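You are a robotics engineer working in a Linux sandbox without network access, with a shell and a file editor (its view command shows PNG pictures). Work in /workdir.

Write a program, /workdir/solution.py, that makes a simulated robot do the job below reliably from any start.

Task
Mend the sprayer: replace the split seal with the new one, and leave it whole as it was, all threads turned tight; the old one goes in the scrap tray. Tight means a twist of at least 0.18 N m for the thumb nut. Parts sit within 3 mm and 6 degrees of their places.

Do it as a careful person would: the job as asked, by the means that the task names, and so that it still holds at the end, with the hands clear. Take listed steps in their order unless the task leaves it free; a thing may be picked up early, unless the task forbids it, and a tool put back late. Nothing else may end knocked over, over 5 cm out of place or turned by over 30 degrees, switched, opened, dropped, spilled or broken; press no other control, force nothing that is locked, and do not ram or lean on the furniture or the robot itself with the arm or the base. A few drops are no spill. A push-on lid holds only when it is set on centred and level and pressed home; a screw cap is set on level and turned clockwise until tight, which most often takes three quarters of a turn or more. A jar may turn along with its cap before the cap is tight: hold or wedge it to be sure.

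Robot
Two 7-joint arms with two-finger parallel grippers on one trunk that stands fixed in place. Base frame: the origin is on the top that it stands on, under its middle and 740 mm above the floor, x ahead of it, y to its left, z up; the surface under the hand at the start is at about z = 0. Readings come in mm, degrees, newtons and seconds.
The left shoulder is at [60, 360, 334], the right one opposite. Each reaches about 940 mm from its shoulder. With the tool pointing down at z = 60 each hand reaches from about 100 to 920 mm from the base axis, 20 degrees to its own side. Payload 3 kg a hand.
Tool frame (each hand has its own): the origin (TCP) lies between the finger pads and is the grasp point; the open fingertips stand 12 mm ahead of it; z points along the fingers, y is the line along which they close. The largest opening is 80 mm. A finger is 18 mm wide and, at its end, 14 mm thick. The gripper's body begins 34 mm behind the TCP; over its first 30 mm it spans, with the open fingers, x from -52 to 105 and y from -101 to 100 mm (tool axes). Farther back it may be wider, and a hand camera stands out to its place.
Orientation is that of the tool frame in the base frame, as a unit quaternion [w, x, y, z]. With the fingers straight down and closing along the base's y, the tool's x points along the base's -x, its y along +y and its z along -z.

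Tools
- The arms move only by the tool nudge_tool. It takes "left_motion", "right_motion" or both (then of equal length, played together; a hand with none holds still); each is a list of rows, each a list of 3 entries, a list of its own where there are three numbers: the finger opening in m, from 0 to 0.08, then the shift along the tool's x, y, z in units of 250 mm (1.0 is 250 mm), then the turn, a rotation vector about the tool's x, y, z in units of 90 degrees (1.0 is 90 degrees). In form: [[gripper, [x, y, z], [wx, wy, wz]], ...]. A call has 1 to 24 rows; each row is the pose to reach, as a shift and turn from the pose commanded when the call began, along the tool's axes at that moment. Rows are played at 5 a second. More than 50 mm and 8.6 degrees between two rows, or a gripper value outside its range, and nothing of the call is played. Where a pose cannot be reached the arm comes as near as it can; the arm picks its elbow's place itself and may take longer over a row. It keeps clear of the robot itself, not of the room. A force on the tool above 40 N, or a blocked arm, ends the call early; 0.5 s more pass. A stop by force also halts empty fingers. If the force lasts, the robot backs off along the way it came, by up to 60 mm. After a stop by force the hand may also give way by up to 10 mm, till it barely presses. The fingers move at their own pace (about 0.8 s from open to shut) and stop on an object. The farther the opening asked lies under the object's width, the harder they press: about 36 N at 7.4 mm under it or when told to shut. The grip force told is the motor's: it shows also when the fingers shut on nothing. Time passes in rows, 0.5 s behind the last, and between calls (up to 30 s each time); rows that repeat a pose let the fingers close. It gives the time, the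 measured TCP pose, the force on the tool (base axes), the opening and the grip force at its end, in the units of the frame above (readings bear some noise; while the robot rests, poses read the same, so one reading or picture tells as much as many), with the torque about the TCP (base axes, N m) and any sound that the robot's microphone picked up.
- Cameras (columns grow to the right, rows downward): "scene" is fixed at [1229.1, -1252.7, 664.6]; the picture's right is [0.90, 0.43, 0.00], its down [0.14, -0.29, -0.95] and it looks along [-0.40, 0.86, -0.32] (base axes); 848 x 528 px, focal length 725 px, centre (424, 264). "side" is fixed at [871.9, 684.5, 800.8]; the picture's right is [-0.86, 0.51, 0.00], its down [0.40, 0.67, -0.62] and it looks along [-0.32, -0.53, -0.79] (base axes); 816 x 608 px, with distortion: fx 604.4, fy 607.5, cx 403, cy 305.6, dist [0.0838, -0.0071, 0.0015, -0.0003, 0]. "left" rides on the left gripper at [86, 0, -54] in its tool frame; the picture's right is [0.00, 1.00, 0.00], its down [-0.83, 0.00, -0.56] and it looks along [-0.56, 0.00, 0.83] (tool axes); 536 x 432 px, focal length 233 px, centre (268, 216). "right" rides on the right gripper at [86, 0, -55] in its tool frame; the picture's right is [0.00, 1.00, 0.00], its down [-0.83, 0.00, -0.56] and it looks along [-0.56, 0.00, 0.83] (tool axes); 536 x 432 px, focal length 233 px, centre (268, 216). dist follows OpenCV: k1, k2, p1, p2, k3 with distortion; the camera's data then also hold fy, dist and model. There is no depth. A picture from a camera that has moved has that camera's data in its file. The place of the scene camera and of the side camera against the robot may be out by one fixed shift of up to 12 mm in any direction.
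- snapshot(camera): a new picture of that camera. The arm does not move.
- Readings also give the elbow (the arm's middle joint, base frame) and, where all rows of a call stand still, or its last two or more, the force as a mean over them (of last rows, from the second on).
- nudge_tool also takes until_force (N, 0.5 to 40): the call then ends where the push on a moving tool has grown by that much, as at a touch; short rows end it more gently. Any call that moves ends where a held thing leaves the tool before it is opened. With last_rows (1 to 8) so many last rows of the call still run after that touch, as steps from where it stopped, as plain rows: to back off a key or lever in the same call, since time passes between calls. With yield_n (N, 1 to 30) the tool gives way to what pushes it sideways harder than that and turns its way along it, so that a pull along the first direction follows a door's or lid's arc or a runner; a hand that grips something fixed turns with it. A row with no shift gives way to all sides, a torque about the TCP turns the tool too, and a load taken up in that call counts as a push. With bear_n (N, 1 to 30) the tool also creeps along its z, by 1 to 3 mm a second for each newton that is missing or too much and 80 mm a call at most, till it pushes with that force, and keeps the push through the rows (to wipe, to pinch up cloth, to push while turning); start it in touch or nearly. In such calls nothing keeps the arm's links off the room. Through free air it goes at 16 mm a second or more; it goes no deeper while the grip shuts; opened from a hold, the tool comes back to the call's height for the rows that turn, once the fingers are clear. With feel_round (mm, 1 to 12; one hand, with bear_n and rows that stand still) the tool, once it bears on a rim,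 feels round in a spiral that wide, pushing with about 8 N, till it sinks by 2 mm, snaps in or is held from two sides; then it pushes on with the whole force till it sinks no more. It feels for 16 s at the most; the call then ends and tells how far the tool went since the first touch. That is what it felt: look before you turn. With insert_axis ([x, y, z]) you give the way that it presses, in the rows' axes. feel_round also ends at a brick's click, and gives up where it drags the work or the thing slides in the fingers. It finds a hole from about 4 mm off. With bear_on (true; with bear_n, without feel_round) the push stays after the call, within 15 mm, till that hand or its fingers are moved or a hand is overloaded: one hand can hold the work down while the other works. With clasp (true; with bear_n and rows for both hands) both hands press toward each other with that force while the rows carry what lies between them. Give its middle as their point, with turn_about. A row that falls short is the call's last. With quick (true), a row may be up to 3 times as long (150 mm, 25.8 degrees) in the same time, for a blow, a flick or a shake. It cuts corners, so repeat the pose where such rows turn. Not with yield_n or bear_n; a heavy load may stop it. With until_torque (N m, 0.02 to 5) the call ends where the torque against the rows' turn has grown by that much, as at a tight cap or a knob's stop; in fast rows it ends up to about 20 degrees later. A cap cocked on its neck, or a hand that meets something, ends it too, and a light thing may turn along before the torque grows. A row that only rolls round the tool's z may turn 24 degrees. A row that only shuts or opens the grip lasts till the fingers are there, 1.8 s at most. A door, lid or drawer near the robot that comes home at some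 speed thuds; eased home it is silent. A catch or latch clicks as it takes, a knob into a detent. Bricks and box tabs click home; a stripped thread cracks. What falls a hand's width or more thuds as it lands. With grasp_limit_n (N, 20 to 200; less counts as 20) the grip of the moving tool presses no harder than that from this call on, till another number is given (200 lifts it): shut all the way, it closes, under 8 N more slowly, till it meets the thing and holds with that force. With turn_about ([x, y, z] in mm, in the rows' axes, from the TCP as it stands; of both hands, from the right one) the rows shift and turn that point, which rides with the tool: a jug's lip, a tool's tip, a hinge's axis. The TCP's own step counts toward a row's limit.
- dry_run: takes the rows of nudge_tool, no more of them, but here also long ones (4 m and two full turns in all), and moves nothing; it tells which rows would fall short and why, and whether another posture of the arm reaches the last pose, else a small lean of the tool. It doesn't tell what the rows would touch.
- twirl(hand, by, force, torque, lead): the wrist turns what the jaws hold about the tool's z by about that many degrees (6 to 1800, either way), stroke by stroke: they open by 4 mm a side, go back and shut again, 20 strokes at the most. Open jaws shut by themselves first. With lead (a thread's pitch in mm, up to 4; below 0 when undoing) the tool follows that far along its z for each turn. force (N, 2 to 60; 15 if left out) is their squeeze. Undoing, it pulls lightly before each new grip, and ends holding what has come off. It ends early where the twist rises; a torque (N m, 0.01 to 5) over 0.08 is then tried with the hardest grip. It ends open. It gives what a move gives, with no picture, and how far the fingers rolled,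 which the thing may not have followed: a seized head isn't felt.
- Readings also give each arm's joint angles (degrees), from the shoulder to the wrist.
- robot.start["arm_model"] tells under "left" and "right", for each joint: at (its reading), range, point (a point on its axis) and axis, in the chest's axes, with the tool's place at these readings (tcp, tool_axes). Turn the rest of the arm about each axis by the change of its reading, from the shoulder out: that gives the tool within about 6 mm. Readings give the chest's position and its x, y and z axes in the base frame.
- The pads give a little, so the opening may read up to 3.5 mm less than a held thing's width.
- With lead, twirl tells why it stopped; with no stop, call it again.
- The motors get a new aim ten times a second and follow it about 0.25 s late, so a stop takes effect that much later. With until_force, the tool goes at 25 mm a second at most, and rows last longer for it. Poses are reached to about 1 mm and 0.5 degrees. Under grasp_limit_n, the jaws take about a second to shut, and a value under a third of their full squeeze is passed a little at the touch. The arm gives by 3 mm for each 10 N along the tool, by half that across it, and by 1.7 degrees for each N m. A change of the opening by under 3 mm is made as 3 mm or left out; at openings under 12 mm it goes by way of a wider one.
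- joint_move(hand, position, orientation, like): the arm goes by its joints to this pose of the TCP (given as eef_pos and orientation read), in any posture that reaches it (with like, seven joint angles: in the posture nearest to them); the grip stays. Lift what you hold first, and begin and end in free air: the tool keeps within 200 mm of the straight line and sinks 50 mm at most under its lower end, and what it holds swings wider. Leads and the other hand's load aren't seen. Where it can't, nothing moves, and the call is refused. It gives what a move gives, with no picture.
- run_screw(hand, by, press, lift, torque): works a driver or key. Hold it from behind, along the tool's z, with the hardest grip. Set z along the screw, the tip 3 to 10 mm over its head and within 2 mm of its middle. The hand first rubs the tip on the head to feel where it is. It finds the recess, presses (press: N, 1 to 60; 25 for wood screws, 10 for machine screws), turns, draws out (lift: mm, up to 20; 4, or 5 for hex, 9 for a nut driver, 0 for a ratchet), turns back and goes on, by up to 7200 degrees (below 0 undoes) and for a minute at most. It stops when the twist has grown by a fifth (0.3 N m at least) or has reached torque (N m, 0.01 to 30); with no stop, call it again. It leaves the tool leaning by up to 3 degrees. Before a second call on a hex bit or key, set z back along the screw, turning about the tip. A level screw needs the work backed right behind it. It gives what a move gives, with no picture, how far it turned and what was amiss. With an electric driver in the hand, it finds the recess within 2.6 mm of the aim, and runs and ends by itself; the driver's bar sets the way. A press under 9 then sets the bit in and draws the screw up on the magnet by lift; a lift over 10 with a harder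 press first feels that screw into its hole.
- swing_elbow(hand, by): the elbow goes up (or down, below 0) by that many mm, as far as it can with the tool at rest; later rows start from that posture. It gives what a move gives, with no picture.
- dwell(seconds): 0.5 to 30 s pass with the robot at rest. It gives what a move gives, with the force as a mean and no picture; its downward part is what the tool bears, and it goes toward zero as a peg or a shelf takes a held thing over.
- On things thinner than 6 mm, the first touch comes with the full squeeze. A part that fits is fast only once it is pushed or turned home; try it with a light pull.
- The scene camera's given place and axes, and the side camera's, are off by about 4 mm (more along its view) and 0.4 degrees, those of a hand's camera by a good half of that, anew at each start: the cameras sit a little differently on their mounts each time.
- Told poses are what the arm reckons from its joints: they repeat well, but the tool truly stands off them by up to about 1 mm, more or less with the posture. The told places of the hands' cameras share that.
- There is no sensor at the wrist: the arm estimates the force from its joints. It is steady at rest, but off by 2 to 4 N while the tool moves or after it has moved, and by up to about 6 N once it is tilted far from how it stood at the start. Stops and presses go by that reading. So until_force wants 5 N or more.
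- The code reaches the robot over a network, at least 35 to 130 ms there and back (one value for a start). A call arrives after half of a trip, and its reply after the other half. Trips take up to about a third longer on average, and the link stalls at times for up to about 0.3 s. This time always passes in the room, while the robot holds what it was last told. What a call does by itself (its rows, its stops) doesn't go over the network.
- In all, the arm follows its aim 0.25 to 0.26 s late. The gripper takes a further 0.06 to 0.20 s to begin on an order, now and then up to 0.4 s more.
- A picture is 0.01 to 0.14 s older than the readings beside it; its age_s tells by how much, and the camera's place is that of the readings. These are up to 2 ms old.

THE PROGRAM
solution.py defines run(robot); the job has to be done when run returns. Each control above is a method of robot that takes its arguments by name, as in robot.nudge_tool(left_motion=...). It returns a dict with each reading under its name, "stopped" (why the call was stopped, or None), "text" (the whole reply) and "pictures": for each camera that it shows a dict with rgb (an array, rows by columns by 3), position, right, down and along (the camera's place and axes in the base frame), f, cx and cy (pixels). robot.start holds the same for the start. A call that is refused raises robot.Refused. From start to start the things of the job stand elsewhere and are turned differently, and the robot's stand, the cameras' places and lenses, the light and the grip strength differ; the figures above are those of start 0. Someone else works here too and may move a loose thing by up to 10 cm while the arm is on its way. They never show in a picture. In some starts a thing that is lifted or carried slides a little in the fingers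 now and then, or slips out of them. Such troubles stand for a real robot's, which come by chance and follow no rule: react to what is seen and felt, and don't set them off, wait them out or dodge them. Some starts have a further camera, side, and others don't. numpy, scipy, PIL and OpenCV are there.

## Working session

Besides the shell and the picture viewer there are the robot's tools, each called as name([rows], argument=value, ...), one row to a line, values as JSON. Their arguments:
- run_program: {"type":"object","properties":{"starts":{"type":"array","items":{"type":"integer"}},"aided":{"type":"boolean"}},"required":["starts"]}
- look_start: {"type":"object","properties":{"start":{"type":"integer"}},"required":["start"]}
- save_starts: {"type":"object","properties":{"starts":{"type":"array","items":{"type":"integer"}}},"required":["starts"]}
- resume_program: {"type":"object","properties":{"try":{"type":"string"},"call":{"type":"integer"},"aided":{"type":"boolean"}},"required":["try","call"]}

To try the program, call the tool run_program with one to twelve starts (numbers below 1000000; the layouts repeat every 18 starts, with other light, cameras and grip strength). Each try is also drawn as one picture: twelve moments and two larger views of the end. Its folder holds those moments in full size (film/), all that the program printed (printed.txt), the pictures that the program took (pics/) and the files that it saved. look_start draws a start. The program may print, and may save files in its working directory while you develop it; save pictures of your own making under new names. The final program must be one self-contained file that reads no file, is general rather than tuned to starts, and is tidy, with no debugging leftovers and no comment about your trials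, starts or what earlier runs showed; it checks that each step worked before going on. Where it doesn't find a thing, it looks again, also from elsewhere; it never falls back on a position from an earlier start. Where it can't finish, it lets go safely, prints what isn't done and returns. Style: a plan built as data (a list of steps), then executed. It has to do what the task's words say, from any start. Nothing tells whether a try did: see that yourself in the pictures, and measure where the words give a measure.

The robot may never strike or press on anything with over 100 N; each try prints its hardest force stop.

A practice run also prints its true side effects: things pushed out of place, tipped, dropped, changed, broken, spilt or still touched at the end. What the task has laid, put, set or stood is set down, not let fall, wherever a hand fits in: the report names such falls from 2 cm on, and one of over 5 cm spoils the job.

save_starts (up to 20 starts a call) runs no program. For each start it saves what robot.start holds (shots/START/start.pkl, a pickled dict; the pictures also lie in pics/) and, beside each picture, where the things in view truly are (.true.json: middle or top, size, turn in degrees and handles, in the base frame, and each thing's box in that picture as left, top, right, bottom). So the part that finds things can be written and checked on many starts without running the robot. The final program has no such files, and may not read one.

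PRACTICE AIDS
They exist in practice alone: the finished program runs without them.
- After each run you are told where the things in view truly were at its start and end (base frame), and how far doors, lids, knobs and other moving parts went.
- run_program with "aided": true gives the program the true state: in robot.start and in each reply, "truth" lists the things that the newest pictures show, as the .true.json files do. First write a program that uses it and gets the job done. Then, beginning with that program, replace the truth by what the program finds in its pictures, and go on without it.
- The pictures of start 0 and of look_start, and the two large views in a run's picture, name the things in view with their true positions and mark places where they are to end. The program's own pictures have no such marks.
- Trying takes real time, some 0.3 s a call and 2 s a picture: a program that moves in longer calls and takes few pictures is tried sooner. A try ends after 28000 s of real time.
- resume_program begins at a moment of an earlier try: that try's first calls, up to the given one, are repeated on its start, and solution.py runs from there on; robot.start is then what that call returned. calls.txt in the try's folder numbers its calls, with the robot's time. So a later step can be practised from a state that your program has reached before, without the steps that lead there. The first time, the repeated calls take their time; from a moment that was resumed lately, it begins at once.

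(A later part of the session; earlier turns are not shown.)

```bash
cd /workdir && grep -a "^go" runs/009_start3/printed.txt | sed -n '60,110p' | cut -c1-140; cat runs/009_start3/calls.txt | tail -22 | cut -c1-150
```

```text
go [510. 200.  29.] err [0.3 0.3 0. ] [-0.1  0.   0.1] w 42.6 19.8 F [0.  1.  0.5] t 226.7 
go [510. 200.  13.] err [ 0.4 -0.5  7.8] [-0.1  0.   0.1] w 42.6 20.0 F [-0.1  0.4  0.7] t 228.5 stopped in row 6 (left hand): the force on 
go [510.4 199.5  20.8] err [0.1 0.  0. ] [0. 0. 0.] w 64.6 0.0 F [0.  0.6 0.2] t 230.3 
go [510. 200. 165.] err [-0.8  1.  -0.1] [-0.   0.  -0.1] w 64.6 0.1 F [-0.3 -0.5  0.4] t 231.8 
go [510. 226. 260.] err [-0.3  1.1  0.2] [0. 0. 0.] w 64.6 0.0 F [ 0.1  0.4 -0.2] t 233.0 
go [ 542. -428.  165.] err [-0.8 -0.7 -1.3] [-0.2  0.1 -0.1] w 56.3 0.1 F [-1.4  1.2 -0.3] t 234.1 
go [ 487. -430.  165.] err [-0.6 -0.9 -0.6] [-0.2 -0.1 -0. ] w 65.3 0.0 F [-3.1  0.   0. ] t 235.1 
go [ 487. -430.  100.] err [-1.2 -0.6 -1. ] [-0.3  0.1 -0.1] w 65.3 0.1 F [-0.6  1.4  0.1] t 236.1 
go [ 442. -430.  100.] err [-0.8 -1.  -0.7] [-0.2  0.  -0.1] w 65.3 0.0 F [-2.   0.3  0.5] t 237.2 
go [ 442. -430.   27.] err [-0.9 -0.5 -0.6] [-0.2  0.1 -0.1] w 65.3 0.0 F [-1.7  0.8 -0.3] t 238.4 
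go [ 442. -430.   27.] err [-1.  -0.5 -0.7] [-0.2  0.1 -0.1] w 42.2 33.6 F [-1.7  0.8 -0.3] t 240.1 
go [ 442. -430.  175.] err [-1.7 -1.  -0.6] [-0.2  0.1 -0.1] w 42.2 34.6 F [-1.8  0.5 -0.4] t 241.6 
go [ 579. -104.  175.] err [-1.7 -0.8  0.1] [-0.2  0.1 -0.1] w 42.2 33.6 F [-1.6  0.3  0.2] t 244.0 
go [ 533. -104.  175.] err [-1.9 -0.9  0.4] [-0.2  0.  -0.1] w 42.2 34.0 F [-0.9  1.  -0.7] t 245.1 
go [ 533. -104.  138.] err [-1.8 -1.   0.6] [-0.2  0.1 -0.1] w 42.2 34.1 F [-2.   0.2 -0.1] t 246.1 
go [ 532.9 -104.6   91.5] err [ 0.1  0.  -0.5] [0. 0. 0.] w 42.2 33.5 F [-2.5  0.2  1.8] t 258.8 
go [ 532.9 -104.6   91.5] err [ 0.1  0.1 -0.5] [0. 0. 0.] w 65.3 0.0 F [-1.6 -0.5  1.5] t 260.5 
go [ 532.9 -104.6  165. ] err [ 0.1 -0.2  0.2] [ 0.  -0.1 -0. ] w 65.3 0.1 F [-2.4  0.3 -1.2] t 261.5 
go [ 532.9 -104.6  165. ] err [ 0.2  0.  -0.1] [0. 0. 0.] w 65.3 0.2 F [-2.4  0.3 -1. ] t 262.4 
go [ 661. -378.  165.] err [-0.1  0.8  0.8] [0. 0. 0.] w 56.3 0.1 F [-0.9  0.8 -0.6] t 265.3 
go [ 661. -378.  100.] err [-0.2 -0.3  0.2] [0. 0. 0.] w 56.3 0.1 F [-3.2  0.6  0.5] t 267.1 
go [ 616. -378.  100.] err [-0.2 -0.4  0.4] [ 0.  -0.2 -0. ] w 56.3 0.0 F [-2.2 -0.4 -0.3] t 268.1 
go [ 616. -378.   21.] err [-0.1 -0.7  0.6] [0. 0. 0.] w 56.3 0.0 F [-2.   1.  -0.2] t 269.4 
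go [ 616. -378.   21.] err [-0.1 -0.5  0.6] [0. 0. 0.] w 35.2 34.0 F [-2.   1.2 -0.1] t 271.2 
go [ 616. -378.  175.] err [-1.2 -0.6  0.2] [-0.   0.1  0. ] w 35.2 34.1 F [-0.9 -0.9 -2.7] t 272.7 
go [ 579. -104.  175.] err [-0.4  0.2  0.2] [0. 0. 0.] w 35.2 33.8 F [-0.4  0.5 -2.1] t 274.9 
go [ 533.9 -104.   175. ] err [ 0.4 -0.4  0.6] [0. 0. 0.] w 35.2 34.6 F [-0.8 -0.4 -1.5] t 276.0 
go [ 533.9 -104.   140. ] err [-0.4 -0.3  0.2] [0. 0. 0.] w 35.2 33.5 F [-0.3  0.2 -1.4] t 277.0 
go [ 534.  -103.3   94. ] err [0.  0.  3.3] [-0.1 -0.   0. ] w 35.2 33.8 F [-4.1 -2.1  7.6] t 287.3 
go [ 534.  -103.3   94. ] err [-0.1  0.   3.3] [0. 0. 0.] w 56.3 0.1 F [-2.   0.1  0. ] t 289.4 
go [ 534.  -103.3  165. ] err [-0.7 -0.8 -0.2] [ 0.  -0.1 -0. ] w 56.3 0.0 F [-1.9  0.4 -1.2] t 290.4 
go [ 534.  -103.3  165. ] err [-0.6 -0.6 -0.5] [0. 0. 0.] w 56.3 0.2 F [-2.   0.4 -0.9] t 291.3 
go [ 663. -474.  165.] err [ 0.9  0.2 -1. ] [-0.2  0.1 -0.1] w 78.4 0.0 F [-2.4 -0.3 -1.4] t 293.9 
go [ 663. -474.  100.] err [ 1.1 -0.4 -0.4] [-0.   0.  -0.1] w 78.4 0.1 F [-1.1  0.5 -1.3] t 294.9 
go [ 618. -474.  100.] err [ 0.   1.  -0.4] [ 0.  -0.1 -0.1] w 78.4 0.0 F [-1.1  0.6 -1.7] t 296.0 
go [ 618. -474.   21.] err [ 0.3  0.7 -0.3] [0. 0. 0.] w 78.4 0.1 F [-1.2 -0.6  0. ] t 297.2 
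go [ 618. -474.   21.] err [0.3 0.4 0.4] [-0.3  0.1 -0.1] w 49.9 29.4 F [-2.6  1.3  1.4] t 299.1 
go [ 618. -474.  175.] err [ 0.3  0.8 -0.7] [-0.2  0.1 -0.1] w 49.9 29.5 F [-3.9  0.3 -1.7] t 300.6 
go [ 579. -104.  175.] err [0.  0.4 0.3] [-0.2  0.1 -0.1] w 49.6 29.2 F [-2.4 -0.6 -1.3] t 303.2 
go [ 534.3 -104.   175. ] err [-0.1 -0.2 -0.6] [-0.2 -0.  -0.1] w 49.6 29.3 F [-1.8 -0.9 -0.5] t 304.3 
go [ 534.3 -104.   140. ] err [-0.5  0.   0. ] [ 0.  -0.1 -0. ] w 49.6 29.2 F [-0.6 -0.6 -1.9] t 305.3 
go [ 533.7 -104.6  105. ] err [0.1 0.  3.5] [-0.   0.1  0. ] w 57.0 34.0 F [-5.2 -0.6  5. ] t 314.2 
go [ 533.7 -104.6  105. ] err [ 0.1 -0.1  3.6] [-0.1  0.1  0. ] w 78.1 0.1 F [-3.3 -0.2 -2.7] t 316.3 
go [ 533.7 -104.6  165. ] err [-0.5  0.1 -0. ] [-0.1  0.1  0. ] w 78.1 0.1 F [-2.8  0.5 -2.2] t 317.3 
go [ 533.7 -104.6  165. ] err [-0.3  0.  -0.3] [-0.1  0.1  0. ] w 78.1 0.1 F [-2.8  0.5 -2.1] t 318.2 
go [ 573. -477.  165.] err [ 0.  -0.4 -0.9] [-0.2  0.1 -0.1] w 39.0 0.1 F [-1.3  1.5 -0.8] t 320.8 
go [ 573. -477.  100.] err [ 0.7 -0.3 -1.3] [-0.1  0.1  0. ] w 39.0 0.1 F [-0.9  0.5 -0.8] t 321.8 
go [ 528. -477.  100.] err [ 0.6 -0.2 -0.5] [-0.1 -0.   0. ] w 39.0 0.1 F [-2.9  0.   0.9] t 322.9 
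go [ 528. -477.   27.] err [ 0.1 -0.4 -0.4] [-0.1  0.1  0. ] w 39.0 0.1 F [-1.5  1.4  2.1] t 324.1 
go [ 528. -477.   27.] err [-0.1 -0.4 -0.3] [-0.1  0.1  0. ] w 18.2 34.2 F [-2.2  1.2  1.4] t 325.8 
go [ 528. -477.  175.] err [ 0.2  0.2 -1.5] [-0.1  0.1  0. ] w 18.2 34.3 F [-1.6  1.7 -1.6] t 327.3 
178 348.3 s nudge_tool
179 350.0 s nudge_tool
180 350.1 s snapshot
181 351.1 s nudge_tool
182 352.5 s nudge_tool
183 352.6 s snapshot
184 354.4 s nudge_tool
185 354.5 s snapshot
186 355.9 s nudge_tool
187 358.2 s nudge_tool
188 358.3 s snapshot
189 359.5 s nudge_tool
190 360.5 s nudge_tool
191 360.6 s snapshot
192 366.6 s nudge_tool
193 366.7 s snapshot
194 430.9 s twirl
195 431.0 s snapshot
196 477.9 s twirl
197 478.0 s snapshot
198 479.7 s nudge_tool
199 479.8 s snapshot
```

```bash
cd /workdir && grep -a "EVENT" runs/01*/printed.txt | cut -c1-260; ls runs/011_start8; grep -a -B6 -A3 "EVENT slide" runs/011_start14/printed.txt | cut -c1-150 | head -40
```

```text
runs/010_start2/printed.txt:EVENT moved thumb nut [514.0, -6.0, 131.0] [513.0, -6.0, 137.0] -151.0 0 50.0
runs/010_start2/printed.txt:EVENT moved thumb nut [529.0, -281.0, 20.0] [529.0, -281.0, 15.0] -51.0 0 66.5
runs/010_start2/printed.txt:EVENT moved rubber bumper [627.0, -370.0, 19.0] [626.0, -371.0, 14.0] 95.0 0 101.9
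runs/010_start2/printed.txt:EVENT slide brass diffuser [ 0.9 -0.2 -9.1] [ -15.8   44.  -159.4] 0 [576.0, -159.0, 6.0] 115.4
runs/010_start2/printed.txt:    if a.w<w-8: raise RuntimeError('EVENT lost')
runs/010_start2/printed.txt:RuntimeError: EVENT lost
runs/010_start4/printed.txt:EVENT moved thumb nut [542.0, 87.0, 131.0] [542.0, 87.0, 137.0] -164.0 0 50.9
runs/010_start4/printed.txt:EVENT moved black wash jet [503.0, -185.0, -352.0] [558.0, -185.0, -352.0] 90.0 0 63.9
runs/010_start4/printed.txt:EVENT moved black wash jet [558.0, -185.0, -352.0] [503.0, -130.0, -352.0] 90.0 0 63.9
runs/010_start4/printed.txt:EVENT moved black wash jet [503.0, -130.0, -352.0] [558.0, -130.0, -352.0] 90.0 0 63.9
runs/010_start4/printed.txt:EVENT moved black wash jet [558.0, -130.0, -352.0] [503.0, -185.0, -352.0] 90.0 0 65.8
runs/010_start4/printed.txt:EVENT moved black wash jet [503.0, -185.0, -352.0] [558.0, -185.0, -352.0] 90.0 0 65.8
runs/010_start4/printed.txt:EVENT moved black wash jet [558.0, -185.0, -352.0] [503.0, -130.0, -352.0] 90.0 0 65.8
runs/010_start4/printed.txt:EVENT moved black wash jet [503.0, -130.0, -352.0] [558.0, -130.0, -352.0] 90.0 0 65.8
runs/010_start4/printed.txt:EVENT moved thumb nut [509.0, -188.0, 19.0] [509.0, -187.0, 15.0] -64.0 0 67.0
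runs/010_start4/printed.txt:EVENT moved black wash jet [558.0, -130.0, -352.0] [503.0, -185.0, -352.0] 90.0 0 67.0
runs/010_start4/printed.txt:EVENT moved black wash jet [503.0, -185.0, -352.0] [558.0, -185.0, -352.0] 90.0 0 67.0
runs/010_start4/printed.txt:EVENT moved black wash jet [558.0, -185.0, -352.0] [503.0, -130.0, -352.0] 90.0 0 67.0
runs/010_start4/printed.txt:EVENT moved black wash jet [503.0, -130.0, -352.0] [558.0, -130.0, -352.0] 90.0 0 67.0
runs/010_start4/printed.txt:EVENT moved black wash jet [558.0, -130.0, -352.0] [503.0, -185.0, -352.0] 90.0 0 80.1
runs/010_start4/printed.txt:EVENT moved black wash jet [503.0, -185.0, -352.0] [558.0, -185.0, -352.0] 90.0 0 80.1
runs/010_start4/printed.txt:EVENT moved black wash jet [558.0, -185.0, -352.0] [503.0, -130.0, -352.0] 90.0 0 80.1
runs/010_start4/printed.txt:EVENT moved black wash jet [503.0, -130.0, -352.0] [558.0, -130.0, -352.0] 90.0 0 80.1
runs/010_start4/printed.txt:EVENT moved black wash jet [558.0, -130.0, -352.0] [503.0, -185.0, -352.0] 90.0 0 81.9
runs/010_start4/printed.txt:EVENT moved black wash jet [503.0, -185.0, -352.0] [558.0, -185.0, -352.0] 90.0 0 81.9
runs/010_start4/printed.txt:EVENT moved black wash jet [558.0, -185.0, -352.0] [503.0, -130.0, -352.0] 90.0 0 81.9
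runs/010_start4/printed.txt:EVENT moved black wash jet [503.0, -130.0, -352.0] [558.0, -130.0, -352.0] 90.0 0 81.9
runs/010_start4/printed.txt:EVENT moved black wash jet [558.0, -130.0, -352.0] [503.0, -185.0, -352.0] 90.0 0 83.1
runs/010_start4/printed.txt:EVENT moved black wash jet [503.0, -185.0, -352.0] [558.0, -185.0, -352.0] 90.0 0 83.1
runs/010_start4/printed.txt:EVENT moved black wash jet [558.0, -185.0, -352.0] [503.0, -130.0, -352.0] 90.0 0 83.1
runs/010_start4/printed.txt:EVENT moved black wash jet [503.0, -130.0, -352.0] [558.0, -130.0, -352.0] 90.0 0 83.1
runs/010_start4/printed.txt:EVENT moved black wash jet [558.0, -130.0, -352.0] [558.0, -185.0, -352.0] 90.0 0 98.4
runs/010_start4/printed.txt:EVENT moved black wash jet [558.0, -185.0, -352.0] [503.0, -185.0, -352.0] 90.0 0 98.4
runs/010_start4/printed.txt:EVENT moved black wash jet [503.0, -185.0, -352.0] [558.0, -130.0, -352.0] 90.0 0 98.4
runs/010_start4/printed.txt:EVENT moved black wash jet [558.0, -130.0, -352.0] [503.0, -130.0, -352.0] 90.0 0 98.4
runs/010_start4/printed.txt:EVENT moved black wash jet [503.0, -130.0, -352.0] [558.0, -185.0, -352.0] 90.0 0 99.8
runs/010_start4/printed.txt:EVENT moved black wash jet [558.0, -185.0, -352.0] [503.0, -185.0, -352.0] 90.0 0 99.8
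runs/010_start4/printed.txt:EVENT moved black wash jet [503.0, -185.0, -352.0] [558.0, -130.0, -352.0] 90.0 0 99.8
runs/010_start4/printed.txt:EVENT moved black wash jet [558.0, -130.0, -352.0] [503.0, -130.0, -352.0] 90.0 0 99.8
runs/010_start4/printed.txt:EVENT moved rubber bumper [590.0, -289.0, 19.0] [591.0, -280.0, 14.0] 85.0 0 101.0
runs/010_start4/printed.txt:EVENT moved black wash jet [503.0, -130.0, -352.0] [558.0, -185.0, -352.0] 90.0 0 101.0
runs/010_start4/printed.txt:EVENT moved black wash jet [558.0, -185.0, -352.0] [503.0, -185.0, -352.0] 90.0 0 101.0
runs/010_start4/printed.txt:EVENT moved black wash jet [503.0, -185.0, -352.0] [558.0, -130.0, -352.0] 90.0 0 101.0
runs/010_start4/printed.txt:EVENT moved black wash jet [558.0, -130.0, -352.0] [503.0, -130.0, -352.0] 90.0 0 101.0
runs/010_start4/printed.txt:EVENT moved black wash jet [503.0, -130.0, -352.0] [558.0, -185.0, -352.0] 90.0 0 118.2
runs/010_start4/printed.txt:EVENT moved black wash jet [558.0, -185.0, -352.0] [558.0, -130.0, -352.0] 90.0 0 118.2
runs/010_start4/printed.txt:EVENT moved black wash jet [558.0, -130.0, -352.0] [503.0, -185.0, -352.0] 90.0 0 118.2
runs/010_start4/printed.txt:EVENT moved black wash jet [503.0, -185.0, -352.0] [503.0, -130.0, -352.0] 90.0 0 118.2
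runs/010_start4/printed.txt:EVENT moved black wash jet [503.0, -130.0, -352.0] [558.0, -185.0, -352.0] 90.0 0 120.3
runs/010_start4/printed.txt:EVENT moved black wash jet [558.0, -185.0, -352.0] [558.0, -130.0, -352.0] 90.0 0 120.3
runs/010_start4/printed.txt:EVENT moved black wash jet [558.0, -130.0, -352.0] [503.0, -185.0, -352.0] 90.0 0 120.3
runs/010_start4/printed.txt:EVENT moved black wash jet [503.0, -185.0, -352.0] [503.0, -130.0, -352.0] 90.0 0 120.3
runs/010_start4/printed.txt:EVENT moved black wash jet [503.0, -130.0, -352.0] [558.0, -185.0, -352.0] 90.0 0 121.5
runs/010_start4/printed.txt:EVENT moved black wash jet [558.0, -185.0, -352.0] [558.0, -130.0, -352.0] 90.0 0 121.5
runs/010_start4/printed.txt:EVENT moved black wash jet [558.0, -130.0, -352.0] [503.0, -185.0, -352.0] 90.0 0 121.5
runs/010_start4/printed.txt:EVENT moved black wash jet [503.0, -185.0, -352.0] [503.0, -130.0, -352.0] 90.0 0 121.5
runs/010_start4/printed.txt:EVENT moved black wash jet [503.0, -130.0, -352.0] [503.0, -185.0, -352.0] 90.0 0 149.6
runs/010_start4/printed.txt:EVENT moved black wash jet [503.0, -185.0, -352.0] [503.0, -130.0, -352.0] 90.0 0 149.6
runs/010_start4/printed.txt:EVENT moved black wash jet [503.0, -130.0, -352.0] [558.0, -185.0, -352.0] 90.0 0 149.6
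runs/010_start4/printed.txt:EVENT moved black wash jet [558.0, -185.0, -352.0] [503.0, -185.0, -352.0] 90.0 0 150.4
runs/010_start4/printed.txt:EVENT moved black wash jet [503.0, -185.0, -352.0] [503.0, -130.0, -352.0] 90.0 0 150.4
runs/010_start4/printed.txt:EVENT moved black wash jet [503.0, -130.0, -352.0] [558.0, -185.0, -352.0] 90.0 0 150.4
runs/010_start4/printed.txt:EVENT moved black wash jet [558.0, -185.0, -352.0] [503.0, -185.0, -352.0] 90.0 0 151.2
runs/010_start4/printed.txt:EVENT moved black wash jet [503.0, -185.0, -352.0] [503.0, -130.0, -352.0] 90.0 0 151.2
runs/010_start4/printed.txt:EVENT moved black wash jet [503.0, -130.0, -352.0] [558.0, -185.0, -352.0] 90.0 0 151.2
runs/010_start4/printed.txt:EVENT moved black wash jet [558.0, -185.0, -352.0] [503.0, -185.0, -352.0] 90.0 0 152.2
runs/010_start4/printed.txt:EVENT moved black wash jet [503.0, -185.0, -352.0] [503.0, -130.0, -352.0] 90.0 0 152.2
runs/010_start4/printed.txt:EVENT moved black wash jet [503.0, -130.0, -352.0] [558.0, -185.0, -352.0] 90.0 0 152.2
runs/010_start4/printed.txt:EVENT moved black wash jet [558.0, -185.0, -352.0] [503.0, -185.0, -352.0] 90.0 0 154.0
runs/010_start4/printed.txt:EVENT moved black wash jet [503.0, -185.0, -352.0] [503.0, -130.0, -352.0] 90.0 0 154.0
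runs/010_start4/printed.txt:EVENT moved black wash jet [503.0, -130.0, -352.0] [558.0, -185.0, -352.0] 90.0 0 154.0
runs/010_start4/printed.txt:EVENT moved black wash jet [558.0, -185.0, -352.0] [503.0, -185.0, -352.0] 90.0 0 154.0
runs/010_start4/printed.txt:EVENT moved black wash jet [503.0, -185.0, -352.0] [503.0, -130.0, -352.0] 90.0 0 154.0
runs/010_start4/printed.txt:EVENT moved black wash jet [503.0, -130.0, -352.0] [558.0, -185.0, -352.0] 90.0 0 154.0
runs/010_start4/printed.txt:EVENT moved new seal [541.0, 87.0, 83.0] [542.0, 87.0, 80.0] 84.0 0 169.0
runs/010_start4/printed.txt:EVENT moved black wash jet [558.0, -185.0, -352.0] [558.0, -130.0, -352.0] 90.0 0 174.1
runs/010_start4/printed.txt:EVENT moved black wash jet [558.0, -130.0, -352.0] [503.0, -185.0, -352.0] 90.0 0 174.1
runs/010_start4/printed.txt:EVENT moved black wash jet [503.0, -185.0, -352.0] [503.0, -130.0, -352.0] 90.0 0 174.1
runs/010_start4/printed.txt:EVENT moved black wash jet [503.0, -130.0, -352.0] [558.0, -185.0, -352.0] 90.0 0 174.9
runs/010_start4/printed.txt:EVENT moved black wash jet [558.0, -185.0, -352.0] [558.0, -130.0, -352.0] 90.0 0 174.9
runs/010_start4/printed.txt:EVENT moved black wash jet [558.0, -130.0, -352.0] [503.0, -185.0, -352.0] 90.0 0 174.9
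runs/010_start4/printed.txt:EVENT moved black wash jet [503.0, -185.0, -352.0] [503.0, -130.0, -352.0] 90.0 0 174.9
runs/010_start4/printed.txt:EVENT moved black wash jet [503.0, -130.0, -352.0] [558.0, -185.0, -352.0] 90.0 0 175.8
runs/010_start4/printed.txt:EVENT moved black wash jet [558.0, -185.0, -352.0] [558.0, -130.0, -352.0] 90.0 0 175.8
runs/010_start4/printed.txt:EVENT moved black wash jet [558.0, -130.0, -352.0] [503.0, -185.0, -352.0] 90.0 0 175.8
runs/010_start4/printed.txt:EVENT moved black wash jet [503.0, -185.0, -352.0] [503.0, -130.0, -352.0] 90.0 0 175.8
runs/010_start4/printed.txt:EVENT moved black wash jet [503.0, -130.0, -352.0] [558.0, -185.0, -352.0] 90.0 0 177.4
runs/010_start4/printed.txt:EVENT moved black wash jet [558.0, -185.0, -352.0] [558.0, -130.0, -352.0] 90.0 0 177.4
runs/010_start4/printed.txt:EVENT moved black wash jet [558.0, -130.0, -352.0] [503.0, -185.0, -352.0] 90.0 0 177.4
runs/010_start4/printed.txt:EVENT moved black wash jet [503.0, -185.0, -352.0] [503.0, -130.0, -352.0] 90.0 0 177.4
runs/010_start4/printed.txt:EVENT moved black wash jet [503.0, -130.0, -352.0] [558.0, -185.0, -352.0] 90.0 0 177.4
runs/010_start4/printed.txt:EVENT moved black wash jet [558.0, -185.0, -352.0] [558.0, -130.0, -352.0] 90.0 0 177.4
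runs/010_start4/printed.txt:EVENT moved black wash jet [558.0, -130.0, -352.0] [503.0, -185.0, -352.0] 90.0 0 177.4
runs/010_start4/printed.txt:EVENT moved black wash jet [503.0, -185.0, -352.0] [503.0, -130.0, -352.0] 90.0 0 177.4
runs/010_start4/printed.txt:EVENT moved black wash jet [503.0, -130.0, -352.0] [558.0, -185.0, -352.0] 90.0 0 200.8
runs/010_start4/printed.txt:EVENT moved black wash jet [558.0, -185.0, -352.0] [503.0, -185.0, -352.0] 90.0 0 200.8
runs/010_start4/printed.txt:EVENT moved black wash jet [503.0, -185.0, -352.0] [558.0, -130.0, -352.0] 90.0 0 200.8
runs/010_start4/printed.txt:EVENT moved black wash jet [558.0, -130.0, -352.0] [503.0, -130.0, -352.0] 90.0 0 200.8
runs/010_start4/printed.txt:EVENT moved black wash jet [503.0, -130.0, -352.0] [558.0, -185.0, -352.0] 90.0 0 201.6
runs/010_start4/printed.txt:EVENT moved black wash jet [558.0, -185.0, -352.0] [503.0, -185.0, -352.0] 90.0 0 201.6
runs/010_start4/printed.txt:EVENT moved black wash jet [503.0, -185.0, -352.0] [558.0, -130.0, -352.0] 90.0 0 201.6
runs/010_start4/printed.txt:EVENT moved black wash jet [558.0, -130.0, -352.0] [503.0, -130.0, -352.0] 90.0 0 201.6
runs/010_start4/printed.txt:EVENT moved black wash jet [503.0, -130.0, -352.0] [558.0, -185.0, -352.0] 90.0 0 202.4
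runs/010_start4/printed.txt:EVENT moved black wash jet [558.0, -185.0, -352.0] [503.0, -185.0, -352.0] 90.0 0 202.4
runs/010_start4/printed.txt:EVENT moved black wash jet [503.0, -185.0, -352.0] [558.0, -130.0, -352.0] 90.0 0 202.4
runs/010_start4/printed.txt:EVENT moved black wash jet [558.0, -130.0, -352.0] [503.0, -130.0, -352.0] 90.0 0 202.4
runs/010_start4/printed.txt:EVENT moved black wash jet [503.0, -130.0, -352.0] [558.0, -185.0, -352.0] 90.0 0 203.4
runs/010_start4/printed.txt:EVENT moved black wash jet [558.0, -185.0, -352.0] [503.0, -185.0, -352.0] 90.0 0 203.4
runs/010_start4/printed.txt:EVENT moved black wash jet [503.0, -185.0, -352.0] [558.0, -130.0, -352.0] 90.0 0 203.4
runs/010_start4/printed.txt:EVENT moved black wash jet [558.0, -130.0, -352.0] [503.0, -130.0, -352.0] 90.0 0 203.4
runs/010_start4/printed.txt:EVENT moved black wash jet [503.0, -130.0, -352.0] [558.0, -185.0, -352.0] 90.0 0 205.3
runs/010_start4/printed.txt:EVENT moved black wash jet [558.0, -185.0, -352.0] [503.0, -185.0, -352.0] 90.0 0 205.3
runs/010_start4/printed.txt:EVENT moved black wash jet [503.0, -185.0, -352.0] [558.0, -130.0, -352.0] 90.0 0 205.3
runs/010_start4/printed.txt:EVENT moved black wash jet [558.0, -130.0, -352.0] [503.0, -130.0, -352.0] 90.0 0 205.3
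runs/010_start4/printed.txt:EVENT moved black wash jet [503.0, -130.0, -352.0] [558.0, -185.0, -352.0] 90.0 0 205.3
runs/010_start4/printed.txt:EVENT moved black wash jet [558.0, -185.0, -352.0] [503.0, -185.0, -352.0] 90.0 0 205.3
runs/010_start4/printed.txt:EVENT moved black wash jet [503.0, -185.0, -352.0] [558.0, -130.0, -352.0] 90.0 0 205.3
runs/010_start4/printed.txt:EVENT moved black wash jet [558.0, -130.0, -352.0] [503.0, -130.0, -352.0] 90.0 0 205.3
runs/010_start4/printed.txt:EVENT moved black wash jet [503.0, -130.0, -352.0] [503.0, -185.0, -352.0] 90.0 0 225.1
runs/010_start4/printed.txt:EVENT moved black wash jet [503.0, -185.0, -352.0] [558.0, -185.0, -352.0] 90.0 0 225.1
runs/010_start4/printed.txt:EVENT moved black wash jet [558.0, -185.0, -352.0] [503.0, -130.0, -352.0] 90.0 0 225.1
runs/010_start4/printed.txt:EVENT moved black wash jet [503.0, -130.0, -352.0] [503.0, -185.0, -352.0] 90.0 0 225.9
runs/010_start4/printed.txt:EVENT moved black wash jet [503.0, -185.0, -352.0] [558.0, -185.0, -352.0] 90.0 0 225.9
runs/010_start4/printed.txt:EVENT moved black wash jet [558.0, -185.0, -352.0] [503.0, -130.0, -352.0] 90.0 0 225.9
runs/010_start4/printed.txt:EVENT moved black wash jet [503.0, -130.0, -352.0] [503.0, -185.0, -352.0] 90.0 0 226.9
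runs/010_start4/printed.txt:EVENT moved black wash jet [503.0, -185.0, -352.0] [558.0, -185.0, -352.0] 90.0 0 226.9
runs/010_start4/printed.txt:EVENT moved black wash jet [558.0, -185.0, -352.0] [503.0, -130.0, -352.0] 90.0 0 226.9
runs/010_start4/printed.txt:EVENT moved black wash jet [503.0, -130.0, -352.0] [558.0, -130.0, -352.0] 90.0 0 226.9
runs/010_start4/printed.txt:EVENT moved black wash jet [558.0, -130.0, -352.0] [503.0, -185.0, -352.0] 90.0 0 228.3
runs/010_start4/printed.txt:EVENT moved black wash jet [503.0, -185.0, -352.0] [558.0, -185.0, -352.0] 90.0 0 228.3
runs/010_start4/printed.txt:EVENT moved black wash jet [558.0, -185.0, -352.0] [503.0, -130.0, -352.0] 90.0 0 228.3
runs/010_start4/printed.txt:EVENT moved black wash jet [503.0, -130.0, -352.0] [558.0, -130.0, -352.0] 90.0 0 228.3
runs/010_start4/printed.txt:EVENT moved black wash jet [558.0, -130.0, -352.0] [503.0, -185.0, -352.0] 90.0 0 228.3
runs/010_start4/printed.txt:EVENT moved black wash jet [503.0, -185.0, -352.0] [558.0, -185.0, -352.0] 90.0 0 228.3
runs/010_start4/printed.txt:EVENT moved black wash jet [558.0, -185.0, -352.0] [503.0, -130.0, -352.0] 90.0 0 228.3
runs/010_start4/printed.txt:EVENT moved black wash jet [503.0, -130.0, -352.0] [558.0, -130.0, -352.0] 90.0 0 228.3
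runs/010_start4/printed.txt:EVENT moved black wash jet [558.0, -130.0, -352.0] [503.0, -185.0, -352.0] 90.0 0 262.5
runs/010_start4/printed.txt:EVENT moved black wash jet [503.0, -185.0, -352.0] [558.0, -185.0, -352.0] 90.0 0 262.5
runs/010_start4/printed.txt:EVENT moved black wash jet [558.0, -185.0, -352.0] [503.0, -130.0, -352.0] 90.0 0 262.5
runs/010_start4/printed.txt:EVENT moved black wash jet [503.0, -130.0, -352.0] [558.0, -130.0, -352.0] 90.0 0 262.5
runs/010_start4/printed.txt:EVENT moved black wash jet [558.0, -130.0, -352.0] [503.0, -185.0, -352.0] 90.0 0 263.3
runs/010_start4/printed.txt:EVENT moved black wash jet [503.0, -185.0, -352.0] [558.0, -185.0, -352.0] 90.0 0 263.3
runs/010_start4/printed.txt:EVENT moved black wash jet [558.0, -185.0, -352.0] [503.0, -130.0, -352.0] 90.0 0 263.3
runs/010_start4/printed.txt:EVENT moved black wash jet [503.0, -130.0, -352.0] [558.0, -130.0, -352.0] 90.0 0 263.3
runs/010_start4/printed.txt:EVENT moved black wash jet [558.0, -130.0, -352.0] [503.0, -185.0, -352.0] 90.0 0 264.3
runs/010_start4/printed.txt:EVENT moved black wash jet [503.0, -185.0, -352.0] [558.0, -185.0, -352.0] 90.0 0 264.3
runs/010_start4/printed.txt:EVENT moved black wash jet [558.0, -185.0, -352.0] [503.0, -130.0, -352.0] 90.0 0 264.3
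runs/010_start4/printed.txt:EVENT moved black wash jet [503.0, -130.0, -352.0] [558.0, -130.0, -352.0] 90.0 0 264.3
runs/010_start4/printed.txt:EVENT moved black wash jet [558.0, -130.0, -352.0] [503.0, -185.0, -352.0] 90.0 0 265.6
runs/010_start4/printed.txt:EVENT moved black wash jet [503.0, -185.0, -352.0] [558.0, -185.0, -352.0] 90.0 0 265.6
runs/010_start4/printed.txt:EVENT moved black wash jet [558.0, -185.0, -352.0] [503.0, -130.0, -352.0] 90.0 0 265.6
runs/010_start4/printed.txt:EVENT moved black wash jet [503.0, -130.0, -352.0] [558.0, -130.0, -352.0] 90.0 0 265.6
runs/010_start4/printed.txt:EVENT moved black wash jet [558.0, -130.0, -352.0] [503.0, -185.0, -352.0] 90.0 0 265.6
runs/010_start4/printed.txt:EVENT moved black wash jet [503.0, -185.0, -352.0] [558.0, -185.0, -352.0] 90.0 0 265.6
runs/010_start4/printed.txt:EVENT moved black wash jet [558.0, -185.0, -352.0] [503.0, -130.0, -352.0] 90.0 0 265.6
runs/010_start4/printed.txt:EVENT moved black wash jet [503.0, -130.0, -352.0] [558.0, -130.0, -352.0] 90.0 0 265.6
runs/010_start5/printed.txt:EVENT moved thumb nut [557.0, 145.0, 131.0] [557.0, 145.0, 137.0] -159.0 0 49.5
runs/010_start5/printed.txt:EVENT moved rubber bumper [629.0, -229.0, 18.0] [629.0, -229.0, 14.0] 89.0 0 100.8
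runs/010_start5/printed.txt:EVENT moved folded staff t-shirt [209.0, 482.0, -181.0] [203.0, 478.0, -201.0] 89.0 0 134.6
runs/010_start5/printed.txt:EVENT moved folded staff t-shirt [203.0, 478.0, -201.0] [209.0, 482.0, -181.0] 91.0 0 136.4
runs/010_start5/printed.txt:EVENT moved folded staff t-shirt [209.0, 482.0, -181.0] [203.0, 478.0, -201.0] 89.0 0 136.4
runs/010_start5/printed.txt:EVENT moved folded staff t-shirt [203.0, 478.0, -201.0] [209.0, 482.0, -181.0] 91.0 0 137.6
runs/010_start5/printed.txt:EVENT moved folded staff t-shirt [209.0, 482.0, -181.0] [203.0, 478.0, -201.0] 89.0 0 137.6
runs/010_start5/printed.txt:EVENT moved new seal [556.0, 145.0, 83.0] [557.0, 145.0, 80.0] 88.0 0 164.3
runs/011_start13/printed.txt:EVENT slide rubber bumper [ 0.2  0.6 -8.1] [  -0.5  -51.7 -149.1] 0 [564.0, -161.0, 15.0] 212.3
runs/011_start13/printed.txt:EVENT lost {'name': 'rubber bumper', 'centre': [564.0, -161.0, 15.0], 'size': [58.0, 58.0, 13.0], 'yaw': 76.0, 'tilt': 0, 'foot_top_z': [8.0, 21.0]} 
runs/011_start14/printed.txt:EVENT slide brass diffuser [ 0.   0.  -9.4] [-0.3 -1.  -7.2] 0 [547.0, 83.0, 90.0] 192.7
runs/011_start8/printed.txt:EVENT slide thumb nut [ 0.  -0.6 -5.5] [ 0.7  0.1 -7.8] 0 [586.0, 41.0, 157.0] 52.9
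runs/011_start8/printed.txt:EVENT moved thumb nut [551.0, -233.0, 16.0] [495.0, -225.0, 16.0] -57.0 0 250.2
runs/011_start8/printed.txt:EVENT slide thumb nut [-55.3   8.2  -6.9] [ -55.2    8.5 -149.1] 0 [495.0, -225.0, 16.0] 253.2
runs/011_start8/printed.txt:EVENT slide thumb nut [ -55.2    8.5 -149.1] [ -89.9 -266.1 -148.7] 0 [495.0, -225.0, 16.0] 255.1
runs/011_start8/printed.txt:EVENT lost {'name': 'thumb nut', 'centre': [495.0, -225.0, 16.0], 'size': [27.0, 27.0, 15.0], 'yaw': -57.0, 'tilt': 0, 'foot_top_z': [8.0, 23.0]} 
runs/011_start9/printed.txt:EVENT slide brass diffuser [ 0.4 -0.1 -8.3] [  0.7  -0.8 -52.8] 0 [483.0, 143.0, 90.0] 112.1
runs/011_start9/printed.txt:EVENT slide brass diffuser [  0.7  -0.8 -52.8] [  0.   -0.8 -75.1] 0 [483.0, 143.0, 90.0] 113.0
runs/011_start9/printed.txt:EVENT slide brass diffuser [  0.   -0.8 -75.1] [-99.6 270.3 -75.4] 0 [483.0, 143.0, 90.0] 115.2
runs/011_start9/printed.txt:EVENT lost {'name': 'brass diffuser', 'centre': [483.0, 143.0, 90.0], 'size': [36.0, 34.0, 11.0], 'yaw': 97.0, 'tilt': 0, 'foot_top_z': [84.0, 95.0]} 
calls.txt
film
film.png
pics
printed.txt
solution.py
go [ 581. -202.   22.] err [ 0.  -0.6  0.1] [ 0.  -0.   0.1] w 34.6 37.3 F [ 0.4 -0.1  0.8] t 174.7 
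go [ 581. -202.  165.] err [-0.1  0.1  0.1] [0. 0. 0.] w 34.6 38.1 F [ 0.4  0.5 -0.8] t 176.0 
go [546.2  83.  165. ] err [ 0.7  0.1 -0.4] [0.1 0.  0.1] w 34.6 38.1 F [ 0.5  0.2 -0.8] t 178.2 
go [546.2  83.  165. ] err [-0.7  0.1  0.7] [0. 0. 0.] w 34.6 37.5 F [-0.1  1.2 -0.1] t 179.0 
go [546.1  83.  141. ] err [-0.1  0.   0.4] [0. 0. 0.] w 34.6 37.9 F [1.3 0.3 0.5] t 179.9 
   | stopped in row 3 (right hand): it sank and bears again, or is held from two sides; the commanded pose is now the measured one [547.3  84.   97.2]
EVENT slide brass diffuser [ 0.   0.  -9.4] [-0.3 -1.  -7.2] 0 [547.0, 83.0, 90.0] 192.7
go [547.3  84.   97.2] err [0. 0. 0.] [0. 0. 0.] w 55.9 0.1 F [0.1 0.1 0.2] t 194.1 
go [547.3  84.  165. ] err [-0.4  0.6  0.3] [-0.1 -0.1 -0. ] w 55.9 0.1 F [0.5 1.4 0.6] t 195.1 
===== rubber bumper
```

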